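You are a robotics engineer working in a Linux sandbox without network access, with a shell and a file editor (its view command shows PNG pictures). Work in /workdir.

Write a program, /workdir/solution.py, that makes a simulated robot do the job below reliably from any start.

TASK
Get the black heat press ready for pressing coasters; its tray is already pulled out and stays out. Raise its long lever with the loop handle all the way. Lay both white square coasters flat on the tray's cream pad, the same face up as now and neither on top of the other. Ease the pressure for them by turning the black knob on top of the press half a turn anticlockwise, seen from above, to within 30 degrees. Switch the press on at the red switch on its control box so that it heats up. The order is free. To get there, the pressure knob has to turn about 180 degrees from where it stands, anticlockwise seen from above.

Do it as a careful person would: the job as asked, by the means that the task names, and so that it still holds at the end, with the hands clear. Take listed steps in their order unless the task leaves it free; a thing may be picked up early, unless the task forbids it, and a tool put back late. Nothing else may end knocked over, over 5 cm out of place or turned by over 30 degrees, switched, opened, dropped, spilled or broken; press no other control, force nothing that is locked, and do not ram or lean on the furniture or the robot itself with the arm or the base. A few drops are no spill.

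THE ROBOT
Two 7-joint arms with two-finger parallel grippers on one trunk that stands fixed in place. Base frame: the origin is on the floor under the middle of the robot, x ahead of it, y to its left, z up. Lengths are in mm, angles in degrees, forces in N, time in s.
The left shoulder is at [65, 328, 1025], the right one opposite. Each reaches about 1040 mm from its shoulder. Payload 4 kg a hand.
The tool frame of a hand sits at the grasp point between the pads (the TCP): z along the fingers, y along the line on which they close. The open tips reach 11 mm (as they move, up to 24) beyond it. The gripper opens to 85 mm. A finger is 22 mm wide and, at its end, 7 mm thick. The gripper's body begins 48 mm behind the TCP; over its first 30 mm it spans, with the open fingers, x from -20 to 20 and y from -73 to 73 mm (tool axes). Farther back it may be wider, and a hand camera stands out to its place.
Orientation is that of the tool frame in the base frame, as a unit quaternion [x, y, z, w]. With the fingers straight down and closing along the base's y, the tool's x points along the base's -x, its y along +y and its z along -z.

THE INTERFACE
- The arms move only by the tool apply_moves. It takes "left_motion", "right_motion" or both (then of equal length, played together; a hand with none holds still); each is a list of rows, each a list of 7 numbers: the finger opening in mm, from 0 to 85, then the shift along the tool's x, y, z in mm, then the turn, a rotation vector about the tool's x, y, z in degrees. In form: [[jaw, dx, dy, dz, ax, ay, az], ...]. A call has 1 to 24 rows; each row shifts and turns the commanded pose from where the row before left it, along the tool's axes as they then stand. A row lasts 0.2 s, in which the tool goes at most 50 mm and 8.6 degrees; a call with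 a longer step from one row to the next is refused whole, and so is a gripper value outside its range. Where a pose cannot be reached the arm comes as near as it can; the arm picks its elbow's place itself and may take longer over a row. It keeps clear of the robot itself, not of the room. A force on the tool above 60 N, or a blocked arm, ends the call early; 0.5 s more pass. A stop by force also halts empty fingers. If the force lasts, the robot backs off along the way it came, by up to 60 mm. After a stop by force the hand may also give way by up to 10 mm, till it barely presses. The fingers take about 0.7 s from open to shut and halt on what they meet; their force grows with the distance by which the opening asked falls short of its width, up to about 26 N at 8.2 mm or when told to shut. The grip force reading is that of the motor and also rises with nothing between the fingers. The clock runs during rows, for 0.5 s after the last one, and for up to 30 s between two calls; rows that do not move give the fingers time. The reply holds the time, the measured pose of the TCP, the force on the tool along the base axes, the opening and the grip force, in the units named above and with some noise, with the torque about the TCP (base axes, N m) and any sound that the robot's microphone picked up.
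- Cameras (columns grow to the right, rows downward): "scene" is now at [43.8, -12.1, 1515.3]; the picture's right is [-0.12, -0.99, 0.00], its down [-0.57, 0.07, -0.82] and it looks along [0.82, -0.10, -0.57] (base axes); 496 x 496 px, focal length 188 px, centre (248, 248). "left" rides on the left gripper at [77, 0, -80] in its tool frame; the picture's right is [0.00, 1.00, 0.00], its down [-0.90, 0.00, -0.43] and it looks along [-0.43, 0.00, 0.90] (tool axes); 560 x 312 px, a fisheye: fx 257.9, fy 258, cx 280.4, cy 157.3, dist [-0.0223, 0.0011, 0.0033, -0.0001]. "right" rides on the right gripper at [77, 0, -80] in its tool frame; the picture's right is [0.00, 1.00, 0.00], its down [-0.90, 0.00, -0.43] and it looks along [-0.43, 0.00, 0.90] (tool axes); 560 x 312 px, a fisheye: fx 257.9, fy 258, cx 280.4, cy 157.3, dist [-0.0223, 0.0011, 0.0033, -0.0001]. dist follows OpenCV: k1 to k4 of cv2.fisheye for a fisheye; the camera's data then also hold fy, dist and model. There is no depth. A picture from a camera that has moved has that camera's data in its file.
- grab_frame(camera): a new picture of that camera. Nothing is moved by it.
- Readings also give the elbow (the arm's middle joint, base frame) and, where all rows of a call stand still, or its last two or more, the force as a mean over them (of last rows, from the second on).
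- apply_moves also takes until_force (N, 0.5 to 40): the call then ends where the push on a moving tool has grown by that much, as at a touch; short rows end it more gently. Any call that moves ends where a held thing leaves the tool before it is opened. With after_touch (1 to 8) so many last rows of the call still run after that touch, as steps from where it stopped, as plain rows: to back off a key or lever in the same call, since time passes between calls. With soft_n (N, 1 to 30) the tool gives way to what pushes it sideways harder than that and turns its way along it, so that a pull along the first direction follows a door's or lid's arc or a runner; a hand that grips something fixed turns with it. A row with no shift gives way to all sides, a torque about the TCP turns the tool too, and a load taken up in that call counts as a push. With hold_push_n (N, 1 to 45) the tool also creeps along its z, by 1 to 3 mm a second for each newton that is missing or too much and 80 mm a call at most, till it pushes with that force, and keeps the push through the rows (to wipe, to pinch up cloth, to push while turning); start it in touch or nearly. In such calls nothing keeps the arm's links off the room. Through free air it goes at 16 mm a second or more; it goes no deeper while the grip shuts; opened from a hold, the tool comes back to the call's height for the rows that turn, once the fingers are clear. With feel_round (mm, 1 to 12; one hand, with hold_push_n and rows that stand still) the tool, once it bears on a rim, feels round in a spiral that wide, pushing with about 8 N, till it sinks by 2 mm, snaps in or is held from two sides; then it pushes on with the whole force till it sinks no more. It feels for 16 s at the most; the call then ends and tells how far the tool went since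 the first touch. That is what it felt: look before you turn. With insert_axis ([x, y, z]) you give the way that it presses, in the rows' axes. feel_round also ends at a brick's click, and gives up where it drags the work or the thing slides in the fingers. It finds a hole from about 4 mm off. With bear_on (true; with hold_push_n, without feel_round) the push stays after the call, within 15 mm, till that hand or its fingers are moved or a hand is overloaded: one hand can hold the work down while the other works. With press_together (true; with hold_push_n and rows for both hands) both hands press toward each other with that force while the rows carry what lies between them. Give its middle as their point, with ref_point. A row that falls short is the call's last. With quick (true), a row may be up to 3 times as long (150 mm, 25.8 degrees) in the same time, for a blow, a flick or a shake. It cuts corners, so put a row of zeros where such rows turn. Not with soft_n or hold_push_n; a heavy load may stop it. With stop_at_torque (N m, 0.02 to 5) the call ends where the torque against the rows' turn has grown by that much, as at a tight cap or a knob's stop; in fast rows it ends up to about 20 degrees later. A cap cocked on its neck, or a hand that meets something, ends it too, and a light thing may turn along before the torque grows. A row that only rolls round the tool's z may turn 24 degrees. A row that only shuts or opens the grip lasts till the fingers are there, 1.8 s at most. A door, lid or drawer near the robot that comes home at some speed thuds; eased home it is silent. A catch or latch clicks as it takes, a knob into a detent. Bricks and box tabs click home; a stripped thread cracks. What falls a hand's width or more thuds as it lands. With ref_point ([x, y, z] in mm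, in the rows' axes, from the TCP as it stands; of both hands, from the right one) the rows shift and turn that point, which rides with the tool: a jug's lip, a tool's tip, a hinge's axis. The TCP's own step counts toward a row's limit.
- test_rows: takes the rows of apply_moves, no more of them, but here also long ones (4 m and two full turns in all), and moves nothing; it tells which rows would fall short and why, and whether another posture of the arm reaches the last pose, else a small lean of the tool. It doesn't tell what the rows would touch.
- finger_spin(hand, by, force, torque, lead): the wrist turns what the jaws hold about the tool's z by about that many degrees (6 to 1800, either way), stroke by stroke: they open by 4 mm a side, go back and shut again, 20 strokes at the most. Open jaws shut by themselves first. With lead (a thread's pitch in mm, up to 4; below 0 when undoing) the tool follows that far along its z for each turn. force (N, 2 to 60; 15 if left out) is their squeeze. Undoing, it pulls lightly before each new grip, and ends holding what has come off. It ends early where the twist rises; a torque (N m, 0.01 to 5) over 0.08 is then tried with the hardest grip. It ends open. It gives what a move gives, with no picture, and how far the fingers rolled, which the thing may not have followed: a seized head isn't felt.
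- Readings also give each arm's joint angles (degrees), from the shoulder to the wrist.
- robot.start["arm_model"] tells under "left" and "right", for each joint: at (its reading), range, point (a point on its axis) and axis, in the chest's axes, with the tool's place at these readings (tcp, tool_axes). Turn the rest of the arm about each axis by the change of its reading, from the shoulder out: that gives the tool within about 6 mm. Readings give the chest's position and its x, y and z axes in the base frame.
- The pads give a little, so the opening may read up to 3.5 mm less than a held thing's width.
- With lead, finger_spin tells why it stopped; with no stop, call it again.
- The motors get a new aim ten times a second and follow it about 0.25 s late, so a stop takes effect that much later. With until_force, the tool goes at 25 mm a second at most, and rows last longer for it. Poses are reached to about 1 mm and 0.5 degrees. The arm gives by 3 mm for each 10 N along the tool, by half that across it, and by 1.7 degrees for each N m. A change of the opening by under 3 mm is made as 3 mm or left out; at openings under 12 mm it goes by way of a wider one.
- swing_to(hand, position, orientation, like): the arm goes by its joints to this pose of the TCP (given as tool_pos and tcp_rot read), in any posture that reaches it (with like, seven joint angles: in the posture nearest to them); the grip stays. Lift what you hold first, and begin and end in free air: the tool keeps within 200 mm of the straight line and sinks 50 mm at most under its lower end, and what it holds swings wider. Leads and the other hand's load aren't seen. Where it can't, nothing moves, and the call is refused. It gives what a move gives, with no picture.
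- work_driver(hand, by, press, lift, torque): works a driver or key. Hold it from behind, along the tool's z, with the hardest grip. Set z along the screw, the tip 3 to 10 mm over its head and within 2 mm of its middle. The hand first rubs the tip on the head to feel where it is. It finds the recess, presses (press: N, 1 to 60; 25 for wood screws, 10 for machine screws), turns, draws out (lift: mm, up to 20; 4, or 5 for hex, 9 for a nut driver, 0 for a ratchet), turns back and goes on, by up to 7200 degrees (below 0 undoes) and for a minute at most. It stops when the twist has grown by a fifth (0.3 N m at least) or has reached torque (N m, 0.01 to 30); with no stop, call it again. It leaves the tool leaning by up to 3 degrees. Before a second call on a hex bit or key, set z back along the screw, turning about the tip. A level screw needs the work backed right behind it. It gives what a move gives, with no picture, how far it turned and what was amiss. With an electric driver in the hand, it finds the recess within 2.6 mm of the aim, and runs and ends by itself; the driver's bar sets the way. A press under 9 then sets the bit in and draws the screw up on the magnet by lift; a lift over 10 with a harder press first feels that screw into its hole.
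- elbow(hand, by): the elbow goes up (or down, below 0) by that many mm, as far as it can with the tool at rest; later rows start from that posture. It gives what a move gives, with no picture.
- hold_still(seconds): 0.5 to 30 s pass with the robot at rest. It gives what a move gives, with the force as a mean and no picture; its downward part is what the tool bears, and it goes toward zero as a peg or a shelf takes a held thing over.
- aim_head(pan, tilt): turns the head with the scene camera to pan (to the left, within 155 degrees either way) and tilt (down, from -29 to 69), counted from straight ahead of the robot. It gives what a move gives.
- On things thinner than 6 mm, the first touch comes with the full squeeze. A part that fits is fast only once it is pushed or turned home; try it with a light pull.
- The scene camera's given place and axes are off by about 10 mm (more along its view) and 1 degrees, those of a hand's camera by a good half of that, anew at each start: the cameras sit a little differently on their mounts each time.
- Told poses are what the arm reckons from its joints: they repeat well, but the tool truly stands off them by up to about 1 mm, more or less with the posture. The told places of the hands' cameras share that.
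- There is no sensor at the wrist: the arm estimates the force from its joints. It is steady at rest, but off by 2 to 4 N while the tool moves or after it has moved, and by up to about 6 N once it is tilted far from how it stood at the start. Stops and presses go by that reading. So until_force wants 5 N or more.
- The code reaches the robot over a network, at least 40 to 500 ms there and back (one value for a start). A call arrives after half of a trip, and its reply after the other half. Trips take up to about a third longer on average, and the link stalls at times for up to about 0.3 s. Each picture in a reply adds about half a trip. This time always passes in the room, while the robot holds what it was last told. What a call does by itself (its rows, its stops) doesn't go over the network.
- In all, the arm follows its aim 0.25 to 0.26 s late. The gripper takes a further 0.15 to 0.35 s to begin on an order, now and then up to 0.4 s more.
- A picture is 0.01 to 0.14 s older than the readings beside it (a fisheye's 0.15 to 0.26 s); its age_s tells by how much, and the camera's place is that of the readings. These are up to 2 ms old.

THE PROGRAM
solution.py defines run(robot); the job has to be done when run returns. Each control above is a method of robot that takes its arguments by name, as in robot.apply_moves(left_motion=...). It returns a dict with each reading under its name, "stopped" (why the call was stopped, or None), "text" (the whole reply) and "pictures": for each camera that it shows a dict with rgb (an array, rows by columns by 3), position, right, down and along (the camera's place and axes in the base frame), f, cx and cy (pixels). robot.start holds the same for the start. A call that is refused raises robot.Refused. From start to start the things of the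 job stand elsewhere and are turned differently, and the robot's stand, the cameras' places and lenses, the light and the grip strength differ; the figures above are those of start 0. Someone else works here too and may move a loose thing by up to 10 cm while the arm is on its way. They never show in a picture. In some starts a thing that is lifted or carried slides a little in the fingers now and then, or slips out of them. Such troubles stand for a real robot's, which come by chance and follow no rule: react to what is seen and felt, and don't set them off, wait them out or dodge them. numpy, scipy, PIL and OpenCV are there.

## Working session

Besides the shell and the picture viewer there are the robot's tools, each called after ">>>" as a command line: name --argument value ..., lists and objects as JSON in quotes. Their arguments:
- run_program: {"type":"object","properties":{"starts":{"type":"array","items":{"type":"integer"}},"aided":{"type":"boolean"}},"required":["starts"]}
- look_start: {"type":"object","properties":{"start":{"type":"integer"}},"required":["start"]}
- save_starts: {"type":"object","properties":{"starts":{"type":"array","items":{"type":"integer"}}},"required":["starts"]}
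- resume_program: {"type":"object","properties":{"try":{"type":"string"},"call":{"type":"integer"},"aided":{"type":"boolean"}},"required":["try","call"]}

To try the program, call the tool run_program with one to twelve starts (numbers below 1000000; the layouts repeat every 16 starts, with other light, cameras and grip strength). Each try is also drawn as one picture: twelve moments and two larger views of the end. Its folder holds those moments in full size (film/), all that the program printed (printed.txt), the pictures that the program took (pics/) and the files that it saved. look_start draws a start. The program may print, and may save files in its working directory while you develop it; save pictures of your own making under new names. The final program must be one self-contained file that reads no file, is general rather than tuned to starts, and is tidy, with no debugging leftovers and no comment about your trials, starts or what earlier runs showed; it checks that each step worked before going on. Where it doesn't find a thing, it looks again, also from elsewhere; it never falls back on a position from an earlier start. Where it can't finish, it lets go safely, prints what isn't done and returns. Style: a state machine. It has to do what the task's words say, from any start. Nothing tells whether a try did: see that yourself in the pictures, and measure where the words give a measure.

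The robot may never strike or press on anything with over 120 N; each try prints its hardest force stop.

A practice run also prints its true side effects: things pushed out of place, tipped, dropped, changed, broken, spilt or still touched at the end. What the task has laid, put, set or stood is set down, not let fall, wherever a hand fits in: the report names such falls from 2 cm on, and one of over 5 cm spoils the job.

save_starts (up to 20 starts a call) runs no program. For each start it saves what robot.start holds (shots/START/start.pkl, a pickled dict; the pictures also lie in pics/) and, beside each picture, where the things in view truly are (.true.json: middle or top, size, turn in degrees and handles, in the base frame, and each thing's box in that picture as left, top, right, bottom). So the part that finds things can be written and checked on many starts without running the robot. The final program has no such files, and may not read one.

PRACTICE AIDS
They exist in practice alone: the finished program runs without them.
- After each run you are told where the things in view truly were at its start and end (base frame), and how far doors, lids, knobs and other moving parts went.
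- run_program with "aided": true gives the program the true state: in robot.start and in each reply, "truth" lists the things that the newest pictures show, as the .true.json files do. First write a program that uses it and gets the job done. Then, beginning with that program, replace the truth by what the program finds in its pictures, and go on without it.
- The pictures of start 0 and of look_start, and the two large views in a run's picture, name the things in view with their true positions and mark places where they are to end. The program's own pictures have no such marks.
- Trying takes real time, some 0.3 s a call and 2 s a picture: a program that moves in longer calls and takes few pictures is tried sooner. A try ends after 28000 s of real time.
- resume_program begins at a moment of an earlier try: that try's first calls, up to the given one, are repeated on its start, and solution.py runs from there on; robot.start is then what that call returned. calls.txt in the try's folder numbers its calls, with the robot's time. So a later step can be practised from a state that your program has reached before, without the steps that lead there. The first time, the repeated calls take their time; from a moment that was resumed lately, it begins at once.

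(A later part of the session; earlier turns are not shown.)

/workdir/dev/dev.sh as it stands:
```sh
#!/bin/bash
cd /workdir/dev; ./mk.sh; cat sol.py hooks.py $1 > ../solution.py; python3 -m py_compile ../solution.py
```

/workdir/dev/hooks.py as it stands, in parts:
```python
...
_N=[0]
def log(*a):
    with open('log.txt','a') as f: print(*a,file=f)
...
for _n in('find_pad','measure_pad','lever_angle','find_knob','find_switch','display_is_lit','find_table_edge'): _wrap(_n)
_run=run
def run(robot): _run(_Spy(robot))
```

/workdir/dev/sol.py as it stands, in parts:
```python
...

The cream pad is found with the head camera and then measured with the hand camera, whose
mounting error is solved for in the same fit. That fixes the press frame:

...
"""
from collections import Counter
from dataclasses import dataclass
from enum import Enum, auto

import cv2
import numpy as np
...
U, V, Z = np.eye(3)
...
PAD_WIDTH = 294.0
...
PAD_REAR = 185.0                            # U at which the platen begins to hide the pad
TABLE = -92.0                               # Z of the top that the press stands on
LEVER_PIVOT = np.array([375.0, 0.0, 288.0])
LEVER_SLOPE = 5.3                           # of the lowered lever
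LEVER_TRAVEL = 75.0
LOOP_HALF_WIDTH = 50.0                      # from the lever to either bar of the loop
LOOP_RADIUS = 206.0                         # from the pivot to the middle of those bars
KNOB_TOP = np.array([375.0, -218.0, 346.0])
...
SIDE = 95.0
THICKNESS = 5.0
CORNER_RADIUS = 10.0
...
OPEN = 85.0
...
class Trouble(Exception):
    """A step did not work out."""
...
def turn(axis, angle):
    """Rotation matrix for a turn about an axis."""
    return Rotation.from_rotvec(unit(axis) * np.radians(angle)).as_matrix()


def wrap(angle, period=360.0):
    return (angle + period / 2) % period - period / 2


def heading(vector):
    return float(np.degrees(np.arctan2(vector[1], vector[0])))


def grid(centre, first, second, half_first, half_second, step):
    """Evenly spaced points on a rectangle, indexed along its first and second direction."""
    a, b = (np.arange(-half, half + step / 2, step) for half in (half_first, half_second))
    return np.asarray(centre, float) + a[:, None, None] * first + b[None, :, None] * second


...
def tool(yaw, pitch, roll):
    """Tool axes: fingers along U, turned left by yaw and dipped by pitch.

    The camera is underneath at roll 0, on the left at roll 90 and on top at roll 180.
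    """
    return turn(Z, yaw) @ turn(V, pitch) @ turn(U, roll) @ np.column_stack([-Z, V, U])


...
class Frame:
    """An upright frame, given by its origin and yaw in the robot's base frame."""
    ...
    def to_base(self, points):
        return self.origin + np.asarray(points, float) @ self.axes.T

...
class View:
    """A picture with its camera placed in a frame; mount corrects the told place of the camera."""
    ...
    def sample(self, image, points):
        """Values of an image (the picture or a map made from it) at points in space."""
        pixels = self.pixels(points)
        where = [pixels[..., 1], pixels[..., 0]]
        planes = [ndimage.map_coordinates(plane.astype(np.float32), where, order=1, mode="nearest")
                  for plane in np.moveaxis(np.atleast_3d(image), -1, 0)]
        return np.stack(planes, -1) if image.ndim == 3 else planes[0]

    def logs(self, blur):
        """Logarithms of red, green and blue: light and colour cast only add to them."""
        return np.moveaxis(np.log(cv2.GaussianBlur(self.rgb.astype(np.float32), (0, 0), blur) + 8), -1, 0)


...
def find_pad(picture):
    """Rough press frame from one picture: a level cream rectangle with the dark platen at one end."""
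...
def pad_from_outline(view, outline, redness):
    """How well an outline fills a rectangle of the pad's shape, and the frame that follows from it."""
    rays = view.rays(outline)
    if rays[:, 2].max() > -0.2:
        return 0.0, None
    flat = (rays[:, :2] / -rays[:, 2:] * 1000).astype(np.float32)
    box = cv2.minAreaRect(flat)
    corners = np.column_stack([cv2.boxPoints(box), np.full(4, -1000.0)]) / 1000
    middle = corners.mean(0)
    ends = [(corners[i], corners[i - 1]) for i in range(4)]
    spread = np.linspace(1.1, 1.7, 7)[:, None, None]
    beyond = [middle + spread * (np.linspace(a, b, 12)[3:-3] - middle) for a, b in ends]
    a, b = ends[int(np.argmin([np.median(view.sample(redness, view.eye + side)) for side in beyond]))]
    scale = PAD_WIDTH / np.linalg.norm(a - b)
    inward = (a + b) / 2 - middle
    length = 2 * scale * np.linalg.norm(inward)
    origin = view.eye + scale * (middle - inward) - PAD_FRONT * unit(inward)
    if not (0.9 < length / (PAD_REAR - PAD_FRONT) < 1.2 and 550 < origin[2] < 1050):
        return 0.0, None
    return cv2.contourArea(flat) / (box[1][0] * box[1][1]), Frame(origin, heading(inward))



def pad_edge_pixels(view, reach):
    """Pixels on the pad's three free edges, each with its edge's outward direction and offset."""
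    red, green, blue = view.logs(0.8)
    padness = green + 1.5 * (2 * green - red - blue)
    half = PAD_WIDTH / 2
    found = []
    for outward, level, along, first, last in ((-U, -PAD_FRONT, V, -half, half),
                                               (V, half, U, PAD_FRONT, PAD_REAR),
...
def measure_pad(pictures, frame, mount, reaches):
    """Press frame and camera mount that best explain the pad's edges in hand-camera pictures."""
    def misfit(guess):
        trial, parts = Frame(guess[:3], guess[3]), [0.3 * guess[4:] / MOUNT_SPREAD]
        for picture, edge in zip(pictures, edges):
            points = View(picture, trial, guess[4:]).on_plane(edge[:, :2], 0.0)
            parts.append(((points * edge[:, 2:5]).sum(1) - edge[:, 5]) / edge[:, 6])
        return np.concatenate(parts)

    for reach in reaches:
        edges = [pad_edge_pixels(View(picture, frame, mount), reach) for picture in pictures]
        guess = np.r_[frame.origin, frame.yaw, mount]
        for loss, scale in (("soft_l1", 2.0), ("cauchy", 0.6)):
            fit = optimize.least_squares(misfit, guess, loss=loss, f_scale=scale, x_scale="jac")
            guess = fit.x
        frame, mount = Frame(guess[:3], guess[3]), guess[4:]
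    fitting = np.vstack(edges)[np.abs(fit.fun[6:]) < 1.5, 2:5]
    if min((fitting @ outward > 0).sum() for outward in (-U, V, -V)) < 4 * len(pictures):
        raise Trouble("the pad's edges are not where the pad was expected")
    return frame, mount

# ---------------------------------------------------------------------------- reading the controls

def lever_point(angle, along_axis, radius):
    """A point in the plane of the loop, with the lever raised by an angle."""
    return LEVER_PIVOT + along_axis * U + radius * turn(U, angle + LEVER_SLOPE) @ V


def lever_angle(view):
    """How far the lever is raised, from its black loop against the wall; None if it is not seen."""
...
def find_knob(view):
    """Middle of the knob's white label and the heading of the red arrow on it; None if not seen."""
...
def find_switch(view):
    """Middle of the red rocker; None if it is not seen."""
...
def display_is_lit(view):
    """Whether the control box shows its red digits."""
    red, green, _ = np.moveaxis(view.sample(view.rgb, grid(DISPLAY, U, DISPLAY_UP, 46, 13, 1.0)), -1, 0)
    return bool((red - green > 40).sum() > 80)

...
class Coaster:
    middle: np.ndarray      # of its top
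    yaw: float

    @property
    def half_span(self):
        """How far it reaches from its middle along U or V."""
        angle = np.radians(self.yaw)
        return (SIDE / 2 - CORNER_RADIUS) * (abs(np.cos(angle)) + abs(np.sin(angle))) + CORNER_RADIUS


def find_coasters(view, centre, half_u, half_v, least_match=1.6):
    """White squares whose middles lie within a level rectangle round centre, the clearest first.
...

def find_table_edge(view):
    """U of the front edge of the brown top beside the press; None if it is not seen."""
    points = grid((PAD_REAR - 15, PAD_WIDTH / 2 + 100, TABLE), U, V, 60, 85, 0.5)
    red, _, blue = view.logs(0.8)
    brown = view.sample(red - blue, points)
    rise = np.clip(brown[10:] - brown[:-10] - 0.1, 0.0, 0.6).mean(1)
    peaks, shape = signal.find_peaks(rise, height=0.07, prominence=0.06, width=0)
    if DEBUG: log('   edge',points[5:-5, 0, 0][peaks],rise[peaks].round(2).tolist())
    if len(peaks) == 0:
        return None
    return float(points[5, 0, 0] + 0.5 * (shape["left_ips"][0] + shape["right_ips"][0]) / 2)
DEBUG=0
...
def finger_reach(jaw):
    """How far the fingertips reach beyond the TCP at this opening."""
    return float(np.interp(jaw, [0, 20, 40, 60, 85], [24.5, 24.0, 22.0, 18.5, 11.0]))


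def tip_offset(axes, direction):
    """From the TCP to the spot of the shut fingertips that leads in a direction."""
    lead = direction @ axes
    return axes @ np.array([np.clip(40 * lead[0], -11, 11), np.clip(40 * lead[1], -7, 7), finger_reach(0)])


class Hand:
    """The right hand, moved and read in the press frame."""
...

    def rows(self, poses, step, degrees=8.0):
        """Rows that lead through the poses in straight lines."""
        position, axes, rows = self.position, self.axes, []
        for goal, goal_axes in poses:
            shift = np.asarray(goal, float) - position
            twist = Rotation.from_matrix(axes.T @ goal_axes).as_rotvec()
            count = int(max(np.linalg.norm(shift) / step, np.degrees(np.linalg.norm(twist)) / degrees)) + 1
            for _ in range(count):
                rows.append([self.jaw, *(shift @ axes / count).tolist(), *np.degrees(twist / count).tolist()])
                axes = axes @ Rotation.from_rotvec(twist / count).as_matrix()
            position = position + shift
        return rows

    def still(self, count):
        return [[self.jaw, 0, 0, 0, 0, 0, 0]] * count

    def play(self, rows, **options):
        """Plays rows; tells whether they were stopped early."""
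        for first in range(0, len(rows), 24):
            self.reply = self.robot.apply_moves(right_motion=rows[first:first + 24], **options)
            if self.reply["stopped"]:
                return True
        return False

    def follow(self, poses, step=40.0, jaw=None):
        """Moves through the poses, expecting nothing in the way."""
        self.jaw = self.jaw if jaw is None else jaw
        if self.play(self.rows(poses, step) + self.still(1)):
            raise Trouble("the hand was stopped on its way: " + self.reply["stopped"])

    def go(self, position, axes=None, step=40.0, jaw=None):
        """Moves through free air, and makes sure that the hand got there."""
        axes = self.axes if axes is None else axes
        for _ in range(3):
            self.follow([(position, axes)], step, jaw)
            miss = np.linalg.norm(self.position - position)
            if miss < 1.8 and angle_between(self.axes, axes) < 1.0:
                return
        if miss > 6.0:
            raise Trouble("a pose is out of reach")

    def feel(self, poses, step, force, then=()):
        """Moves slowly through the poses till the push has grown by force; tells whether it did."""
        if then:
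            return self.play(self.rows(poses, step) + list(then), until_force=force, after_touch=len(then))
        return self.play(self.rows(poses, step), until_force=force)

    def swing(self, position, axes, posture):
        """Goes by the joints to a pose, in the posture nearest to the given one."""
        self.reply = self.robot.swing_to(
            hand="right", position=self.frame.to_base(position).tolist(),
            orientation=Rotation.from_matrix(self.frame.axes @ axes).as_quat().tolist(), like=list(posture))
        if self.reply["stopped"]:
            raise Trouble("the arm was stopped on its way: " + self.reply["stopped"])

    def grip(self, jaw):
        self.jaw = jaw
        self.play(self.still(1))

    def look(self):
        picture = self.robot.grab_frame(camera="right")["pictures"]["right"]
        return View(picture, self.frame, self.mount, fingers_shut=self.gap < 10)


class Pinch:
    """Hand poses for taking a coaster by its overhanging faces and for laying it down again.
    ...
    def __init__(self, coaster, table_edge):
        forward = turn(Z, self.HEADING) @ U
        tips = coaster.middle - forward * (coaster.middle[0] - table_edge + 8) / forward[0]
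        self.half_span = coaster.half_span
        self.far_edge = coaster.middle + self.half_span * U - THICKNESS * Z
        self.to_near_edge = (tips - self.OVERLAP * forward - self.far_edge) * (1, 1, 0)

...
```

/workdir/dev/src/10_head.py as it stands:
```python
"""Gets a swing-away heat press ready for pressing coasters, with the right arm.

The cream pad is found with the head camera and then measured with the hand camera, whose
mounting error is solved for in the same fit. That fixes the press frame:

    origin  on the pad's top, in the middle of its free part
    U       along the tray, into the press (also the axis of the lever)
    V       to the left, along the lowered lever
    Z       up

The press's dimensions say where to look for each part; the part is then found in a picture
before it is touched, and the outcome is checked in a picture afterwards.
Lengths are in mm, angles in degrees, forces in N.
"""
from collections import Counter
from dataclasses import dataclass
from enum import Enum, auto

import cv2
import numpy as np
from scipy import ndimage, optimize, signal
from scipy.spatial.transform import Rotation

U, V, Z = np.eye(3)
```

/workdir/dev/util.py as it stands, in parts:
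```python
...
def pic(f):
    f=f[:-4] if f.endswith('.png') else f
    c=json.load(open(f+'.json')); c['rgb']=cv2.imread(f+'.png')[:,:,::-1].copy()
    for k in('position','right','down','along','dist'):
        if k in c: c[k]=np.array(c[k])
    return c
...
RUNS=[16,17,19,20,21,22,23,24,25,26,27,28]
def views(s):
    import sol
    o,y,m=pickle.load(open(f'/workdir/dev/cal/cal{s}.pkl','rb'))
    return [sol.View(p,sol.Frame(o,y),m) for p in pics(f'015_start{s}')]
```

```bash
cd /workdir/dev; cp src/80_job.py /tmp/80_old.py; python3 - <<'E'
def sub(f,a,b,n=1):
    s=open(f).read(); assert s.count(a)>=1,(f,a); open(f,'w').write(s.replace(a,b,n))
sub('src/40_pad.py','''Frame(origin, heading(inward))


''','''Frame(origin, heading(inward))


def platen_is_behind_pad(view):
    """Whether the dark platen lies where the frame has it, which tells the pad's ends apart."""
    red = view.logs(1.0)[0]
    pad, platen = (np.median(view.sample(red, grid(centre, U, V, 20, 110, 5)))
                   for centre in ((0, 0, 0), (PAD_REAR + 50, 0, 85)))
    return pad - platen > 0.9

''')
sub('src/40_pad.py','''    return frame, mount
''','''    return frame, mount

''')
sub('src/60_coasters.py','''    @property
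    def half_span(self):
        """How far it reaches from its middle along U or V."""
        angle = np.radians(self.yaw)
        return (SIDE / 2 - CORNER_RADIUS) * (abs(np.cos(angle)) + abs(np.sin(angle))) + CORNER_RADIUS
''','''    def half_span(self, yaw=0.0):
        """How far it reaches from its middle in the direction of that yaw, or across it."""
        angle = np.radians(self.yaw - yaw)
        return (SIDE / 2 - CORNER_RADIUS) * (abs(np.cos(angle)) + abs(np.sin(angle))) + CORNER_RADIUS

    def overlaps(self, other):
        return all(np.abs((b.middle - a.middle) @ turn(Z, a.yaw)).max() < SIDE / 2 + b.half_span(a.yaw) - 2
                   for a, b in ((self, other), (other, self)))

    def lies_within(self, half_u, half_v):
        return bool((np.abs(self.middle[:2]) + self.half_span() <= (half_u, half_v)).all())
''')
sub('src/60_coasters.py','''def find_table_edge(view):''','''def find_coasters_on_pad(view):
    """The squares on the pad that are whiter than its cream."""
    red, _, blue = view.logs(1.0)

    def tint(centre, half):
        return np.median(view.sample(blue - red, grid(centre, U, V, half, half, 5)))

    found = find_coasters(view, np.array([25, 0, THICKNESS]), 150, 145)
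    if DEBUG: log('   tint',[round(float(tint(c.middle, 35)-tint((0,0,0),120)),2) for c in found])
    return [coaster for coaster in found if tint(coaster.middle, 35) > tint((0, 0, 0), 120) + 0.07]


def find_table_edge(view):''')
sub('src/75_pinch.py','''        self.half_span = coaster.half_span
''','''        self.half_span = coaster.half_span()
''')
E
cat > src/80_job.py <<'E'


# ---------------------------------------------------------------------------- the job

# Places for the hand: position, axes and, where the arm swings there, its posture.
OVER_PAD = ((30, 45, 300), tool(0, 80, 90), (-28, 40, -75, 80, 40, 86, 95))
ROUND_PAD = [((-20, 0, 130), tool(0, 90, 10)), ((-20, -15, 110), tool(0, 90, 90)),
             ((-60, -30, 220), tool(0, 85, 180)), ((-45, 0, 95), tool(0, 60, 180)),
             ((50, 0, 190), tool(0, 45, 180))]
BESIDE_TRAY = ((130, 200, 220), tool(-5, 60, 90), (-22, 40, -88, 102, 60, 56, 48))
OVER_TABLE = [((165, 245, 85), tool(-5, 90, 90)), ((150, 240, 10), tool(-5, 80, 90)),
              ((110, 235, 60), tool(-20, 60, 90)), ((130, 270, 150), tool(0, 90, 90))]
BEFORE_DISPLAY = ((80, -80, 218), tool(-35, 30, 110), (-49, 48, -82, 119, 125, 44, -25))
BEFORE_SWITCH = ((100, -200, 140), tool(-12, 15, 90))
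LEVER_POSTURES = np.array([(-15, 80, -98, 126, 163, 63, 0), (-43, 59, -104, 95, 115, 17, -52)])
KNOB_POSTURE = (0, 65, -74, 60, 120, 50, -60)
HEAD_AIMS = [(-25, 45), (0, 50), (-55, 45), (30, 45)]

KNOB_GOAL = 180.0
KNOB_YAWS = (-56.0, -15.0)      # between which the hand is clear of the lever and the control box
DRAG_AXES = tool(-15, 62, 90)
PAD_SPOTS = [np.array([50, -64, THICKNESS]), np.array([35, 64, THICKNESS])]
PAD_ROOM = (125.0, 142.0)       # half the size of the part of the pad where coasters belong
TRIES = 4


class Task(Enum):
    PRESS = "find the heat press"
    LEVER = "raise the lever all the way"
    KNOB = "turn the pressure knob half a turn"
    COASTERS = "lay both coasters on the pad"
    SWITCH = "switch the press on"


class State(Enum):
    FIND_PRESS = auto()
    MEASURE_PRESS = auto()
    RAISE_LEVER = auto()
    TURN_KNOB = auto()
    CHECK_PAD = auto()
    TIDY_PAD = auto()
    FIND_COASTER = auto()
    SLIDE_COASTER = auto()
    PICK_COASTER = auto()
    LAY_COASTER = auto()
    SWITCH_ON = auto()
    REVIEW = auto()
    DONE = auto()


FIRST_STATE = {Task.PRESS: State.FIND_PRESS, Task.LEVER: State.RAISE_LEVER, Task.KNOB: State.TURN_KNOB,
               Task.COASTERS: State.CHECK_PAD, Task.SWITCH: State.SWITCH_ON}


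class Job:
    """Each state is the method of its name, which returns the next state or raises Trouble."""

    def __init__(self, robot):
        self.robot = robot
        self.hand = Hand(robot)
        self.task = Task.PRESS
        self.done = set()
        self.troubles = {task: [] for task in Task}
        self.reviewed = False
        self.lever = 0.0
        self.arrow = None
        self.knob_turned = 0.0
        self.table_edge = None
        self.coaster = None         # the one that is being worked on
        self.spot = None            # its place on the pad
        self.pinch = None           # set while the hand holds it
        self.approaches = 0

    # ------------------------------------------------------------------------ the order of things

    def finish_task(self):
        self.done.add(self.task)
        return self.next_task()

    def next_task(self):
        for task in Task:
            if task not in self.done and len(self.troubles[task]) < TRIES:
                self.task = task
                return FIRST_STATE[task]
            if Task.PRESS not in self.done:
                return State.DONE
        return State.DONE if self.reviewed else State.REVIEW

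    def review(self):
        """Has the lever and the pad looked at once more, now that the arm has worked round them."""
        self.reviewed = True
        self.done -= {Task.LEVER, Task.COASTERS}
        return self.next_task()

    def recover(self, trouble):
        """Gets the hand clear, then starts the task anew or, after too many tries, the next one."""
        self.troubles[self.task].append(str(trouble))
        if self.pinch and self.hand.holds_coaster and len(self.troubles[self.task]) < TRIES:
            return State.LAY_COASTER
        try:
            self.let_go()
            self.withdraw()
        except (Trouble, self.robot.Refused) as stuck:
            print("The hand could not be drawn clear:", stuck)
            return State.DONE
        return self.next_task()

    def let_go(self):
        hand = self.hand
        if self.pinch and hand.holds_coaster:
            hand.feel([(hand.position - 150 * Z, hand.axes)], step=3, force=6)
            hand.grip(30)
        elif hand.gap > hand.jaw + 10:
            hand.grip(OPEN)
        self.pinch = None

    def withdraw(self):
        hand = self.hand
        hand.play(hand.rows([(hand.position - 50 * hand.axes[:, 2], hand.axes)], step=10))
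        u, v, z = hand.position
        if self.task is Task.PRESS:
            hand.follow([((u, v, max(z, 250)), hand.axes)], jaw=OPEN)
            hand.swing_home()
        elif z < 220:
            hand.follow([((min(u, 130), v, 220), BESIDE_TRAY[1])], step=20)
        else:
            hand.follow([((min(u, 200), v, z), hand.axes)], step=20)

    def report(self):
        for task in Task:
            if task not in self.done:
                print(f"Not done: {task.value}.", *self.troubles[task][-1:])
        if len(self.done) == len(Task):
            print("The press is ready.")

    # ------------------------------------------------------------------------ the press

    def pictures_of_room(self):
        for camera in ("right", "scene"):
            yield self.robot.grab_frame(camera=camera)["pictures"][camera]
        for pan, tilt in HEAD_AIMS:
            self.robot.aim_head(pan=pan, tilt=tilt)
            yield self.robot.grab_frame(camera="scene")["pictures"]["scene"]

    def find_press(self):
        """Takes the first picture that shows the pad; each new try starts one picture further on."""
        for picture in islice(self.pictures_of_room(), len(self.troubles[Task.PRESS]), None):
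            frame = find_pad(picture)
            if frame is not None:
                self.hand.frame = frame
                return State.MEASURE_PRESS
        raise Trouble("The pad is not in sight.")

    def measure_press(self):
        hand = self.hand
        hand.swing(*OVER_PAD)
        pictures = [hand.look().picture]
        hand.frame, _ = measure_pad(pictures, hand.frame, hand.mount, reaches=(70, 20))
        if not platen_is_behind_pad(View(pictures[0], hand.frame)):
            raise Trouble("The platen is not behind the pad.")
        for pose in ROUND_PAD:
            hand.go(*pose)
            pictures.append(hand.look().picture)
        hand.frame, hand.mount = measure_pad(pictures, hand.frame, hand.mount, reaches=(25, 8, 4))
        return self.finish_task()

    # ------------------------------------------------------------------------ the lever

    @staticmethod
    def lever_pose(angle, stand_off=0.0):
        """The fingers above and below the loop's near bar, or that far in front of it."""
        position = lever_point(angle, -LOOP_HALF_WIDTH - 3 - stand_off, LOOP_RADIUS)
        return position, tool(0, 0, 90 + LEVER_SLOPE + angle)

    def lever_arc(self, start, end, stand_off=0.0):
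        angles = np.linspace(start, end, int(abs(end - start) / 2.5) + 2)
        return [self.lever_pose(angle, stand_off) for angle in angles[1:]]

    def lever_reached(self):
        """The angle round the lever's pivot at which the hand is."""
        return heading((self.hand.position - LEVER_PIVOT)[1:]) - LEVER_SLOPE

    def read_lever(self):
        """Measures the lever's angle, looking first where it was last known to be."""
        for guess in (self.lever, LEVER_TRAVEL / 2, LEVER_TRAVEL, 0.0):
            self.hand.follow(self.lever_arc(self.lever, guess, 95), jaw=OPEN)
            angle = lever_angle(self.hand.look())
            self.lever = guess if angle is None else angle
            if angle is not None:
                return
        raise Trouble("The lever's loop is not in sight.")

    def raise_lever(self):
        hand = self.hand
        share = np.clip(self.lever / LEVER_TRAVEL, 0, 1)
        hand.go(*BESIDE_TRAY[:2], jaw=OPEN)
        hand.swing(*self.lever_pose(self.lever, 95), np.array([1 - share, share]) @ LEVER_POSTURES)
        self.read_lever()
        if self.lever < LEVER_TRAVEL - 2:
            hand.go(*self.lever_pose(self.lever, 60), jaw=55)
            hand.go(*self.lever_pose(self.lever), step=15)
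            hand.grip(28)
            if self.lever < LEVER_TRAVEL - 8:
                hand.follow(self.lever_arc(self.lever, LEVER_TRAVEL - 6))
            self.ease_lever_home()
            self.lever = min(self.lever_reached(), LEVER_TRAVEL)
            hand.grip(55)
            hand.go(*self.lever_pose(self.lever, 95), step=25)
            self.read_lever()
        if self.lever < LEVER_TRAVEL - 2:
            raise Trouble(f"The lever stands at {self.lever:.0f} of {LEVER_TRAVEL:.0f} degrees.")
        return self.finish_task()

    def ease_lever_home(self):
        """Creeps on along the arc till the lever is held by its stop."""
        rows = self.hand.rows(self.lever_arc(self.lever_reached(), LEVER_TRAVEL + 10), step=0.8)
        for first in range(0, len(rows), 8):
            before = self.lever_reached()
            if self.hand.play(rows[first:first + 8], until_force=25):
                return
            if before > LEVER_TRAVEL - 1 and self.lever_reached() - before < 0.7:
                return

    # ------------------------------------------------------------------------ the knob

    @staticmethod
    def knob_pose(top, yaw, stand_off=0.0):
        """The fingers on either side of the knob, or drawn back and up from it."""
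        axes = tool(yaw, 22, 180)
        return top - 8 * Z + stand_off * (0.3 * Z - axes[:, 2]), axes

    def read_knob(self):
        """Follows the arrow on the knob's label; returns the label's middle, or None if not seen."""
        seen = find_knob(self.hand.look())
        if seen is None:
            return None
        top, arrow = seen
        self.knob_turned += 0.0 if self.arrow is None else wrap(arrow - self.arrow)
        self.arrow = arrow
        return top

    def turn_knob(self):
        hand = self.hand
        hand.swing(*self.knob_pose(KNOB_TOP, -45, 70), KNOB_POSTURE)
        for yaw, stand_off in ((-45, 70), (-30, 50), (-55, 100)):
            hand.go(*self.knob_pose(KNOB_TOP, yaw, stand_off), jaw=OPEN)
            top = self.read_knob()
            if top is not None:
                break
        else:
            raise Trouble("The knob's label is not in sight.")
        hand.go(*self.knob_pose(top, KNOB_YAWS[0], 50))
        for _ in range(14):
            if abs(KNOB_GOAL - self.knob_turned) < 8:
                break
            self.knob_stroke(top)
        hand.go(*self.knob_pose(top, heading(hand.axes[:, 2]), 70), step=20)
        self.read_knob()
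        if abs(KNOB_GOAL - self.knob_turned) > 15:
            raise Trouble(f"The knob has turned by {self.knob_turned:.0f} of {KNOB_GOAL:.0f} degrees.")
        hand.go((200, -80, 400), tool(-35, 30, 150))
        return self.finish_task()

    def knob_stroke(self, top):
        """Grips the knob, turns it toward the goal as far as the hand has room, and lets go."""
        hand = self.hand
        start = KNOB_YAWS[0] if self.knob_turned < KNOB_GOAL else np.mean(KNOB_YAWS)
        hand.go(*self.knob_pose(top, start), step=15)
        hand.grip(0)
        if not 55 < hand.gap < 76 or self.read_knob() is None:
            raise Trouble("The fingers are not on the knob.")
        end = np.clip(start + 1.1 * (KNOB_GOAL - self.knob_turned), *KNOB_YAWS)
        hand.follow([self.knob_pose(top, yaw) for yaw in np.linspace(start, end, 10)[1:]])
        hand.grip(OPEN)
        if self.read_knob() is None:
            raise Trouble("The knob's label is not in sight.")

    # ------------------------------------------------------------------------ the coasters

    def check_pad(self):
        """Looks at what lies on the pad, and decides what to move next and where to."""
        hand = self.hand
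        hand.grip(OPEN)
        hand.swing(*OVER_PAD)
        lying = find_coasters_on_pad(hand.look())[:2]
        if len(lying) == 2:
            astray = [c for c in lying if not c.lies_within(*PAD_ROOM) or lying[0].overlaps(lying[1])]
            if not astray:
                return self.finish_task()
            self.coaster = astray[0]
            other = next(c for c in lying if c is not self.coaster)
            self.spot = max(PAD_SPOTS, key=lambda spot: np.linalg.norm(spot - other.middle))
            return State.TIDY_PAD
        free = [spot for spot in PAD_SPOTS if all(np.linalg.norm(spot - c.middle) > 120 for c in lying)]
        if free:
            self.spot = free[0]
            return State.FIND_COASTER
        self.coaster = lying[0]
        self.spot = min(PAD_SPOTS, key=lambda spot: np.linalg.norm(spot - self.coaster.middle))
        return State.TIDY_PAD

    def tidy_pad(self):
        self.drag(self.coaster.middle, self.spot - self.coaster.middle)
        return State.CHECK_PAD

    def pick_place(self, coaster):
        """Where a coaster has to lie for picking: over the table's edge, but safely balanced."""
        return np.array([self.table_edge + 13, np.clip(coaster.middle[1], 265, 290), coaster.middle[2]])

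    def find_coaster(self):
        hand = self.hand
        if hand.position[1] < PAD_WIDTH / 2:
            hand.go(*BESIDE_TRAY[:2])
        for pose in OVER_TABLE:
            hand.go(*pose, jaw=OPEN)
            view = hand.look()
            self.table_edge = self.table_edge or find_table_edge(view)
            found = find_coasters(view, np.array([245, 210, TABLE + THICKNESS]), 100, 130)
            if found and self.table_edge:
                break
        else:
            raise Trouble("No coaster is in sight beside the press.")
        self.coaster = min(found, key=lambda c: np.abs(c.middle - self.pick_place(c)) @ (1, 2.5, 0))
        off = self.coaster.middle - self.pick_place(self.coaster)
        return State.PICK_COASTER if abs(off[0]) < 4.5 and abs(off[1]) < 12 else State.SLIDE_COASTER

    def still_there(self):
        """Whether the hand camera still sees the coaster at the place that the hand is making for."""
        found = find_coasters(self.hand.look(), self.coaster.middle, 24, 24, least_match=1.1)
        return bool(found) and np.linalg.norm(found[0].middle - self.coaster.middle) < 6

    def count_approach(self):
        self.approaches += 1
        if self.approaches % 12 == 0:
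            raise Trouble("A coaster does not come to where it is wanted.")

    def drag(self, spot, shift):
        """Sets the shut fingertips on a spot of the coaster's top and draws it along."""
        hand = self.hand
        self.count_approach()
        contact = spot - tip_offset(DRAG_AXES, -Z)
        hand.go(contact + 70 * Z - 20 * U, DRAG_AXES, jaw=0)
        hand.go(contact + 12 * Z, step=20)
        if not hand.feel([(contact - 14 * Z, DRAG_AXES)], step=2, force=7):
            raise Trouble("The fingertips met nothing.")
        if self.still_there():
            press = dict(hold_push_n=7, insert_axis=(-Z @ DRAG_AXES).tolist())
            hand.play(hand.still(3), **press)
            hand.play(hand.rows([(hand.position + shift, hand.axes)], step=4), **press)
        hand.follow([(hand.position + 15 * Z, DRAG_AXES)], step=5)
        hand.go(hand.position + 60 * Z, DRAG_AXES)

    def slide_coaster(self):
        """Draws the coaster to the table's edge, by a spot that the hand can get at beside the tray."""
        middle, own_axes = self.coaster.middle, turn(Z, self.coaster.yaw)
        wanted = np.array([min(middle[0] + 4, 255), max(middle[1], 208), middle[2]])
        spot = middle + own_axes @ np.clip((wanted - middle) @ own_axes, -36, 36)
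        shift = self.pick_place(self.coaster) - middle
        shift[0] = max(shift[0], self.table_edge + 12 - spot[0])
        self.drag(spot, shift)
        return State.FIND_COASTER

    def pick_coaster(self):
        hand = self.hand
        self.count_approach()
        pinch = Pinch(self.coaster, self.table_edge)
        edge = pinch.far_edge
        under, axes = pinch.pose(edge, 18, slope=4)
        above = (under + 80 * Z, turn(V, 32) @ axes)
        hand.go(*above, jaw=45)
        hand.go(under - 40 * U + 20 * Z, turn(V, 12) @ axes)
        if not self.still_there():
            hand.go(*above)
            return State.FIND_COASTER
        hand.go(under - 40 * U, axes, step=20)
        hand.go(under, axes, step=8)
        hand.follow([pinch.pose(edge, 18, slope=14)], step=4)
        hand.grip(0)
        if not hand.holds_coaster:
            raise Trouble("The fingers missed the coaster.")
        self.pinch = pinch
        hand.follow([pinch.pose(edge + 6 * Z, 20)], step=4)
        return State.LAY_COASTER

    def lay_coaster(self):
        """Stands the coaster's far edge on the pad, then lets its near edge down on the lower finger."""
        hand, pinch = self.hand, self.pinch
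        swivel, tilt, height = 25.0, 42.0, 18.0
        forward = turn(Z, swivel) @ U
        edge = self.spot + pinch.half_span * forward - THICKNESS * Z
        if hand.position[1] > PAD_WIDTH / 2:
            hand.follow([pinch.pose(pinch.far_edge * (1, 1, 0) + height * Z, tilt),
                         pinch.pose(np.array([175, 215, height]), tilt)], step=25)
        hand.go(*pinch.pose(edge + height * Z, tilt, swivel=swivel), step=25)
        if not hand.holds_coaster:
            raise Trouble("The coaster has slipped out of the fingers.")
        hand.feel([pinch.pose(edge - 1 * Z, tilt, swivel=swivel)], step=1.5, force=6)
        self.pinch = None
        hand.grip(20)
        hand.follow([pinch.pose(edge, tilt, slope, 20, swivel) for slope in (36, 33, 30)])
        hand.grip(30)
        hand.follow([pinch.pose(edge, tilt, slope, 30, swivel) for slope in (25, 21, 17)])
        hand.follow([(hand.position - 40 * forward, hand.axes)], step=3)
        hand.go(hand.position + 120 * Z)
        return State.CHECK_PAD

    # ------------------------------------------------------------------------ the switch

    def switch_on(self):
        """Pushes the rocker's upper half, a little harder each time, till the display lights up."""
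        hand = self.hand
        hand.swing(*BEFORE_DISPLAY)
        for force in (15, 28, 40):
            if display_is_lit(hand.look()):
                return self.finish_task()
            self.push_rocker(force)
            hand.go(*BEFORE_DISPLAY[:2], jaw=OPEN)
        if not display_is_lit(hand.look()):
            raise Trouble("The display stays dark.")
        return self.finish_task()

    def push_rocker(self, force):
        hand = self.hand
        position, axes = BEFORE_SWITCH
        for aside in (0 * U, 25 * V - 20 * U, 20 * Z - 20 * U):
            hand.go(position + aside, axes, jaw=OPEN)
            rocker = find_switch(hand.look())
            if rocker is not None:
                break
        else:
            raise Trouble("The red switch is not in sight.")
        contact = rocker + 9 * Z - V - tip_offset(axes, U) * (1, 0, 1) - axes[1, 2] * finger_reach(0) * V
        hand.go(contact - 60 * U, axes, jaw=0)
        hand.go(contact - 14 * U, axes, step=15)
        hand.feel([(contact + 14 * U, axes)], step=2, force=force, then=[[0, 0, 0, -5, 0, 0, 0]] * 2)
        hand.go(contact - 70 * U, axes)


def run(robot):
    job, state = Job(robot), State.FIND_PRESS
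    while state is not State.DONE:
        try:
            state = getattr(job, state.name.lower())()
        except (Trouble, robot.Refused) as trouble:
            state = job.recover(trouble)
    job.report()
E
python3 - <<'E'
def sub(f,a,b,n=1):
    s=open(f).read(); assert s.count(a)>=1,(f,a); open(f,'w').write(s.replace(a,b,n))
sub('src/10_head.py','from collections import Counter\n','')
sub('src/10_head.py','from enum import Enum, auto\n','from enum import Enum, auto\nfrom itertools import islice\n')
sub('src/10_head.py','''The cream pad is found with the head camera and then measured with the hand camera, whose
mounting error is solved for in the same fit. That fixes the press frame:''','''The cream pad is found from afar and then measured from several sides with the hand camera,
whose mounting error is solved for in the same fit. That fixes the press frame:''')
sub('src/70_hand.py','''    def rows(self, poses''','''    @property
    def holds_coaster(self):
        return self.jaw == 0 and THICKNESS / 2 < self.gap < 2 * THICKNESS

    def rows(self, poses''')
sub('src/70_hand.py','''        self.reply = self.robot.swing_to(
            hand="right", position=self.frame.to_base(position).tolist(),
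            orientation=Rotation.from_matrix(self.frame.axes @ axes).as_quat().tolist(), like=list(posture))
        if self.reply["stopped"]:
            raise Trouble("the arm was stopped on its way: " + self.reply["stopped"])
''','''        self._swing(self.frame.to_base(position), Rotation.from_matrix(self.frame.axes @ axes).as_quat(), posture)

    def swing_home(self):
        self._swing(*(self.robot.start["right_" + name] for name in ("tool_pos", "tcp_rot", "joint angles")))

    def _swing(self, *aims):
        position, orientation, like = (np.asarray(aim, float).tolist() for aim in aims)
        self.reply = self.robot.swing_to(hand="right", position=position, orientation=orientation, like=like)
        if self.reply["stopped"]:
            raise Trouble("The arm was stopped on its way: " + self.reply["stopped"])
''')
sub('src/70_hand.py','"the hand was stopped','"The hand was stopped')
sub('src/70_hand.py','"a pose is out of reach"','"A pose is out of reach."')
sub('src/40_pad.py','''"the pad's edges are not where the pad was expected"''','''"The pad's edges are not where the pad was expected."''')
sub('hooks.py','''_run=run
''','''_rec=Job.recover
def _r(s,t): log('TROUBLE',s.task,t); print('TROUBLE at call',_N[0],s.task.name,str(t)[:200]); return _rec(s,t)
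Job.recover=_r
_st=Job.still_there
def _s(s):
    r=_st(s)
    if not r: print('not there at call',_N[0]); log('NOT THERE')
    return r
Job.still_there=_s
_run=run
''')
E
./dev.sh; cat > t.py <<'E'
from util import *
import sol
sol.DEBUG=1; sol.log=print
F=sol.Frame(np.array([548.9,-278.4,811.7]),44.51); m=np.array([-4.3,-.4,3.3,-.3,.8,.1])
P=lambda n:pic(f'/workdir/runs/017_start16/pics/{n:03d}_right.png')
for n in (86,131,187): print(n,sol.find_coasters_on_pad(sol.View(P(n),F,m)))
for n,c in ((97,(221,281)),(141,(269,164)),(144,(183,266)),(156,(182,266))): print(n); sol.find_coasters(sol.View(P(n),F,m,True),np.array([*c,-87.]),24,24,1.1)
for s in RUNS: sol.find_coasters_on_pad(views(s)[1])
E
python3 t.py
```

```text
   cand [-78.5  99.5] 0.0 1.72 True
   cand [163. -97.] 0.0 1.69 True
   tint [0.01, 0.01]
86 []
   cand [ 53.5 -61. ] 22.5 3.04 True
   cand [163. -97.] -1.5 1.69 True
   cand [-78.5  99.5] 0.0 1.66 True
   tint [0.16, 0.01, 0.0]
131 [Coaster(middle=array([ 53.5, -61. ,   5. ]), yaw=22.5)]
   cand [43. 68.] 24.0 3.11 True
   cand [ 53.5 -61. ] 22.5 2.97 True
   cand [163. -97.] 0.0 1.69 True
   cand [-78.5  99.5] 0.0 1.69 True
   cand [163.   99.5] -1.5 1.69 True
   tint [0.17, 0.15, 0.0, -0.0, 0.01]
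187 [Coaster(middle=array([43., 68.,  5.]), yaw=24.0), Coaster(middle=array([ 53.5, -61. ,   5. ]), yaw=22.5)]
97
   cand [221. 281.] 0.0 2.03 True
141
   cand [269.  165.5] 4.5 1.58 True
144
   cand [184.5 266. ] 6.0 1.57 True
156
   cand [183.5 266. ] 6.0 2.12 True
   cand [-78.5  99.5] 0.0 1.7 True
   cand [142. -97.] 0.0 1.65 True
   tint [0.01, -0.0]
   cand [-78.5  99.5] 0.0 1.65 True
   cand [142. -97.] 0.0 1.64 True
   tint [0.01, -0.0]
   cand [-78.5  99.5] 0.0 1.71 True
   cand [142. -97.] 0.0 1.63 True
   tint [0.01, -0.0]
   cand [-78.5  99.5] 0.0 1.73 True
   cand [142. -97.] 0.0 1.68 True
   tint [0.01, -0.0]
   cand [-78.5  99.5] 0.0 1.68 True
   cand [142. -97.] 0.0 1.61 True
   tint [0.01, -0.0]
   cand [-78.5  99.5] 0.0 1.74 True
   cand [142. -97.] 0.0 1.68 True
   tint [0.02, -0.01]
   cand [-78.5  99.5] 0.0 1.67 True
   cand [143.5  99.5] 0.0 1.66 True
   cand [142. -97.] 0.0 1.62 True
   tint [0.01, 0.01, -0.0]
   cand [-78.5  99.5] 0.0 1.68 True
   tint [0.01]
   cand [-78.5  99.5] 0.0 1.77 True
   cand [142.  -95.5] 0.0 1.62 True
   tint [0.02, -0.01]
   cand [-78.5  99.5] 0.0 1.74 True
   cand [142.  -95.5] 0.0 1.6 True
   tint [0.01, -0.0]
   cand [-78.5  99.5] 0.0 1.75 True
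   cand [142. -97.] 0.0 1.63 True
   tint [0.01, -0.01]
   cand [-78.5  99.5] 0.0 1.7 True
   cand [143.5 101. ] 0.0 1.68 True
   cand [142. -97.] 0.0 1.64 True
   tint [0.01, 0.0, -0.0]
```

>>> run_program --starts '[100,101,102,103,104,105,106,107,108,109,110,111]'

```text
start 100: the program ran to its end; ended at 586 s after 300 calls; force stops 3, the hardest at 78 N; side effects: none; picture: runs/019_start100/film.png
truly, at the start (base frame, mm): heat press lever middle [704.0, 98.0, 1115.0], turned to -0.0 degrees (shut 0.0, open 75.0); blank coaster middle [537.0, 112.0, 722.0], turned -134.0 degrees; heat press pad top [549.0, -279.0, 812.0], turned -45.0 degrees; blank coaster middle [580.0, 0.0, 722.0], turned -45.0 degrees; pressure knob middle [969.0, -170.0, 1145.0], turned to -0.0 degrees (shut -270.0, open 270.0); red power switch middle [839.0, -292.0, 937.0], turned to -0.0 degrees (shut 0.0, open 22.0); pearl vinyl roll middle [545.0, 401.0, 1018.0], turned -45.0 degrees; roll end cap middle [413.0, 269.0, 908.0], turned -45.0 degrees; opal vinyl roll middle [582.0, 365.0, 1021.0], turned -45.0 degrees; pale vinyl roll middle [541.0, 398.0, 965.0], turned -45.0 degrees; roll end cap middle [451.0, 233.0, 909.0], turned -45.0 degrees; bronze vinyl roll middle [577.0, 361.0, 965.0], turned -45.0 degrees; glitter gold vinyl roll middle [529.0, 385.0, 908.0], turned -45.0 degrees; satin black vinyl roll middle [634.0, 302.0, 1027.0], turned -45.0 degrees; roll end cap middle [555.0, 140.0, 1027.0], turned -45.0 degrees; glitter purple vinyl roll middle [567.0, 350.0, 909.0], turned -45.0 degrees
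truly, at the end (base frame, mm): heat press lever middle [706.0, 96.0, 1134.0], turned to 6.4 degrees (shut 0.0, open 75.0); blank coaster middle [634.0, -269.0, 814.0], turned -93.0 degrees; heat press pad top [549.0, -279.0, 812.0], turned -45.0 degrees; blank coaster middle [654.0, 31.0, 722.0], turned -44.0 degrees; pressure knob middle [969.0, -170.0, 1145.0], turned to -178.1 degrees (shut -270.0, open 270.0); roll end cap middle [555.0, 140.0, 1027.0], turned -45.0 degrees; roll end cap middle [546.0, 136.0, 973.0], turned -45.0 degrees; pearl vinyl roll middle [545.0, 401.0, 1018.0], turned -45.0 degrees; roll end cap middle [413.0, 269.0, 908.0], turned -45.0 degrees; opal vinyl roll middle [582.0, 365.0, 1021.0], turned -45.0 degrees; pale vinyl roll middle [541.0, 398.0, 965.0], turned -45.0 degrees; roll end cap middle [451.0, 233.0, 909.0], turned -45.0 degrees; roll end cap middle [553.0, 134.0, 911.0], turned -45.0 degrees; bronze vinyl roll middle [577.0, 361.0, 965.0], turned -45.0 degrees; roll end cap middle [507.0, 174.0, 917.0], turned -45.0 degrees; glitter gold vinyl roll middle [529.0, 385.0, 908.0], turned -45.0 degrees
truly, parts that move: heat press lever turns from 0 (shut) to 75 (open) degrees: -0 at the start, -0 to 75 on the way, 6.4 at the end; pressure knob turns from -270 (shut) to 270 (open) degrees: -0 at the start, -178.5 to 0.5 on the way, -178.1 at the end; red power switch turns from 0 (shut) to 22 (open) degrees: -0 at the start, -0 to 22 on the way, 22 at the end; heat press tray slides from 0 (shut) to 310 (open) mm: 310 at the start, 310 to 310 on the way, 310 at the end; heat press start key slides from 0 (shut) to 2 (open) mm: -0 at the start, -0 to -0 on the way, -0 at the end; heat press minus key slides from 0 (shut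) to 2 (open) mm: -0 at the start, -0 to -0 on the way, -0 at the end; heat press plus key slides from 0 (shut) to 2 (open) mm: -0 at the start, -0 to -0 on the way, -0 at the end; toggle link turns from -3 (shut) to 140 (open) degrees: -0 at the start, -0 to 132.8 on the way, 12 at the end
not there at call 100
not there at call 106
not there at call 112
not there at call 118
not there at call 124
not there at call 130
not there at call 136
not there at call 142
not there at call 148
TROUBLE at call 151 COASTERS A coaster does not come to where it is wanted.
not there at call 162
not there at call 168
not there at call 174
not there at call 204
TROUBLE at call 211 COASTERS The hand was stopped on its way: stopped in row 2 (right hand): the force on the tool passed its limit at 74 N (the readings are from after the stop); the commanded pose is now the measured one
TROUBLE at call 223 COASTERS The hand was stopped on its way: stopped in row 2 (right hand): the force on the tool passed its limit at 78 N (the readings are from after the stop); the commanded pose is now the measured one
TROUBLE at call 235 COASTERS The hand was stopped on its way: stopped in row 2 (right hand): the force on the tool passed its limit at 77 N (the readings are from after the stop); the commanded pose is now the measured one
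TROUBLE at call 259 LEVER The lever's loop is not in sight.
TROUBLE at call 272 LEVER The lever's loop is not in sight.
TROUBLE at call 285 LEVER The lever's loop is not in sight.
TROUBLE at call 298 LEVER The lever's loop is not in sight.
Not done: raise the lever all the way. The lever's loop is not in sight.
Not done: lay both coasters on the pad. The hand was stopped on its way: stopped in row 2 (right hand): the force on the tool passed its limit at 77 N (the readings are from after the stop); the commanded pose is now the measured one

start 101: the program ran to its end; ended at 299 s after 159 calls; force stops 0; side effects: none; picture: runs/019_start101/film.png
truly, at the start (base frame, mm): heat press lever middle [704.0, 98.0, 1115.0], turned to -0.0 degrees (shut 0.0, open 75.0); blank coaster middle [484.0, 75.0, 722.0], turned 50.0 degrees; heat press pad top [549.0, -278.0, 812.0], turned -45.0 degrees; blank coaster middle [580.0, 0.0, 722.0], turned -45.0 degrees; pressure knob middle [969.0, -170.0, 1145.0], turned to -0.0 degrees (shut -270.0, open 270.0); red power switch middle [839.0, -292.0, 937.0], turned to -0.0 degrees (shut 0.0, open 22.0); pearl vinyl roll middle [545.0, 401.0, 1018.0], turned -45.0 degrees; roll end cap middle [413.0, 269.0, 908.0], turned -45.0 degrees; opal vinyl roll middle [582.0, 365.0, 1021.0], turned -45.0 degrees; pale vinyl roll middle [541.0, 398.0, 965.0], turned -45.0 degrees; roll end cap middle [451.0, 233.0, 909.0], turned -45.0 degrees; bronze vinyl roll middle [577.0, 361.0, 965.0], turned -45.0 degrees; glitter gold vinyl roll middle [529.0, 385.0, 908.0], turned -45.0 degrees; satin black vinyl roll middle [634.0, 302.0, 1027.0], turned -45.0 degrees; roll end cap middle [555.0, 140.0, 1027.0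], turned -45.0 degrees; glitter purple vinyl roll middle [567.0, 350.0, 909.0], turned -45.0 degrees
truly, at the end (base frame, mm): heat press lever middle [797.0, 4.0, 1259.0], turned to 74.9 degrees (shut 0.0, open 75.0); blank coaster middle [634.0, -277.0, 814.0], turned 69.0 degrees; heat press pad top [549.0, -278.0, 812.0], turned -45.0 degrees; blank coaster middle [529.0, -202.0, 814.0], turned -21.0 degrees; pressure knob middle [969.0, -170.0, 1145.0], turned to -180.6 degrees (shut -270.0, open 270.0); red power switch middle [839.0, -291.0, 938.0], turned to 22.0 degrees (shut 0.0, open 22.0); pearl vinyl roll middle [545.0, 401.0, 1018.0], turned -45.0 degrees; roll end cap middle [413.0, 269.0, 908.0], turned -45.0 degrees; opal vinyl roll middle [582.0, 365.0, 1021.0], turned -45.0 degrees; pale vinyl roll middle [541.0, 398.0, 965.0], turned -45.0 degrees; roll end cap middle [451.0, 233.0, 909.0], turned -45.0 degrees; bronze vinyl roll middle [577.0, 361.0, 965.0], turned -45.0 degrees; glitter gold vinyl roll middle [529.0, 385.0, 908.0], turned -45.0 degrees; satin black vinyl roll middle [634.0, 302.0, 1027.0], turned -45.0 degrees; roll end cap middle [555.0, 140.0, 1027.0], turned -45.0 degrees; glitter purple vinyl roll middle [567.0, 350.0, 909.0], turned -45.0 degrees
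truly, parts that move: heat press lever turns from 0 (shut) to 75 (open) degrees: -0 at the start, -0 to 75 on the way, 74.9 at the end; pressure knob turns from -270 (shut) to 270 (open) degrees: -0 at the start, -181 to 0.4 on the way, -180.6 at the end; red power switch turns from 0 (shut) to 22 (open) degrees: -0 at the start, -0 to 22 on the way, 22 at the end; heat press tray slides from 0 (shut) to 310 (open) mm: 310 at the start, 310 to 310 on the way, 310 at the end; heat press start key slides from 0 (shut) to 2 (open) mm: -0 at the start, -0 to -0 on the way, -0 at the end; heat press plus key slides from 0 (shut) to 2 (open) mm: -0 at the start, -0 to -0 on the way, -0 at the end; toggle link turns from -3 (shut) to 140 (open) degrees: -0 at the start, -0 to 132.8 on the way, 132.7 at the end; heat press swing arm turns from 0 (shut) to 46 (open) degrees: -0 at the start, -0 to -0 on the way, -0 at the end
The press is ready.

start 102: the program ran to its end; ended at 316 s after 172 calls; force stops 0; side effects: none; picture: runs/019_start102/film.png
truly, at the start (base frame, mm): heat press lever middle [704.0, 98.0, 1115.0], turned to -0.0 degrees (shut 0.0, open 75.0); blank coaster middle [524.0, 110.0, 722.0], turned 148.0 degrees; heat press pad top [549.0, -279.0, 812.0], turned -45.0 degrees; blank coaster middle [580.0, 0.0, 722.0], turned -45.0 degrees; pressure knob middle [969.0, -170.0, 1145.0], turned to -0.0 degrees (shut -270.0, open 270.0); red power switch middle [839.0, -292.0, 937.0], turned to -0.0 degrees (shut 0.0, open 22.0); pearl vinyl roll middle [545.0, 401.0, 1018.0], turned -45.0 degrees; roll end cap middle [413.0, 269.0, 908.0], turned -45.0 degrees; opal vinyl roll middle [582.0, 365.0, 1021.0], turned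 -45.0 degrees; pale vinyl roll middle [541.0, 398.0, 965.0], turned -45.0 degrees; roll end cap middle [451.0, 233.0, 909.0], turned -45.0 degrees; bronze vinyl roll middle [577.0, 361.0, 965.0], turned -45.0 degrees; glitter gold vinyl roll middle [529.0, 385.0, 908.0], turned -45.0 degrees; satin black vinyl roll middle [634.0, 302.0, 1027.0], turned -45.0 degrees; roll end cap middle [555.0, 140.0, 1027.0], turned -45.0 degrees; glitter purple vinyl roll middle [567.0, 350.0, 909.0], turned -45.0 degrees
truly, at the end (base frame, mm): heat press lever middle [797.0, 4.0, 1259.0], turned to 74.9 degrees (shut 0.0, open 75.0); blank coaster middle [629.0, -288.0, 814.0], turned 164.0 degrees; heat press pad top [549.0, -279.0, 812.0], turned -45.0 degrees; blank coaster middle [529.0, -203.0, 814.0], turned -21.0 degrees; pressure knob middle [969.0, -170.0, 1145.0], turned to -181.4 degrees (shut -270.0, open 270.0); red power switch middle [839.0, -292.0, 938.0], turned to 22.0 degrees (shut 0.0, open 22.0); pearl vinyl roll middle [545.0, 401.0, 1018.0], turned -45.0 degrees; roll end cap middle [413.0, 269.0, 908.0], turned -45.0 degrees; opal vinyl roll middle [582.0, 365.0, 1021.0], turned -45.0 degrees; pale vinyl roll middle [541.0, 398.0, 965.0], turned -45.0 degrees; roll end cap middle [451.0, 233.0, 909.0], turned -45.0 degrees; bronze vinyl roll middle [577.0, 361.0, 965.0], turned -45.0 degrees; glitter gold vinyl roll middle [529.0, 385.0, 908.0], turned -45.0 degrees; satin black vinyl roll middle [634.0, 302.0, 1027.0], turned -45.0 degrees; roll end cap middle [555.0, 140.0, 1027.0], turned -45.0 degrees; glitter purple vinyl roll middle [567.0, 350.0, 909.0], turned -45.0 degrees
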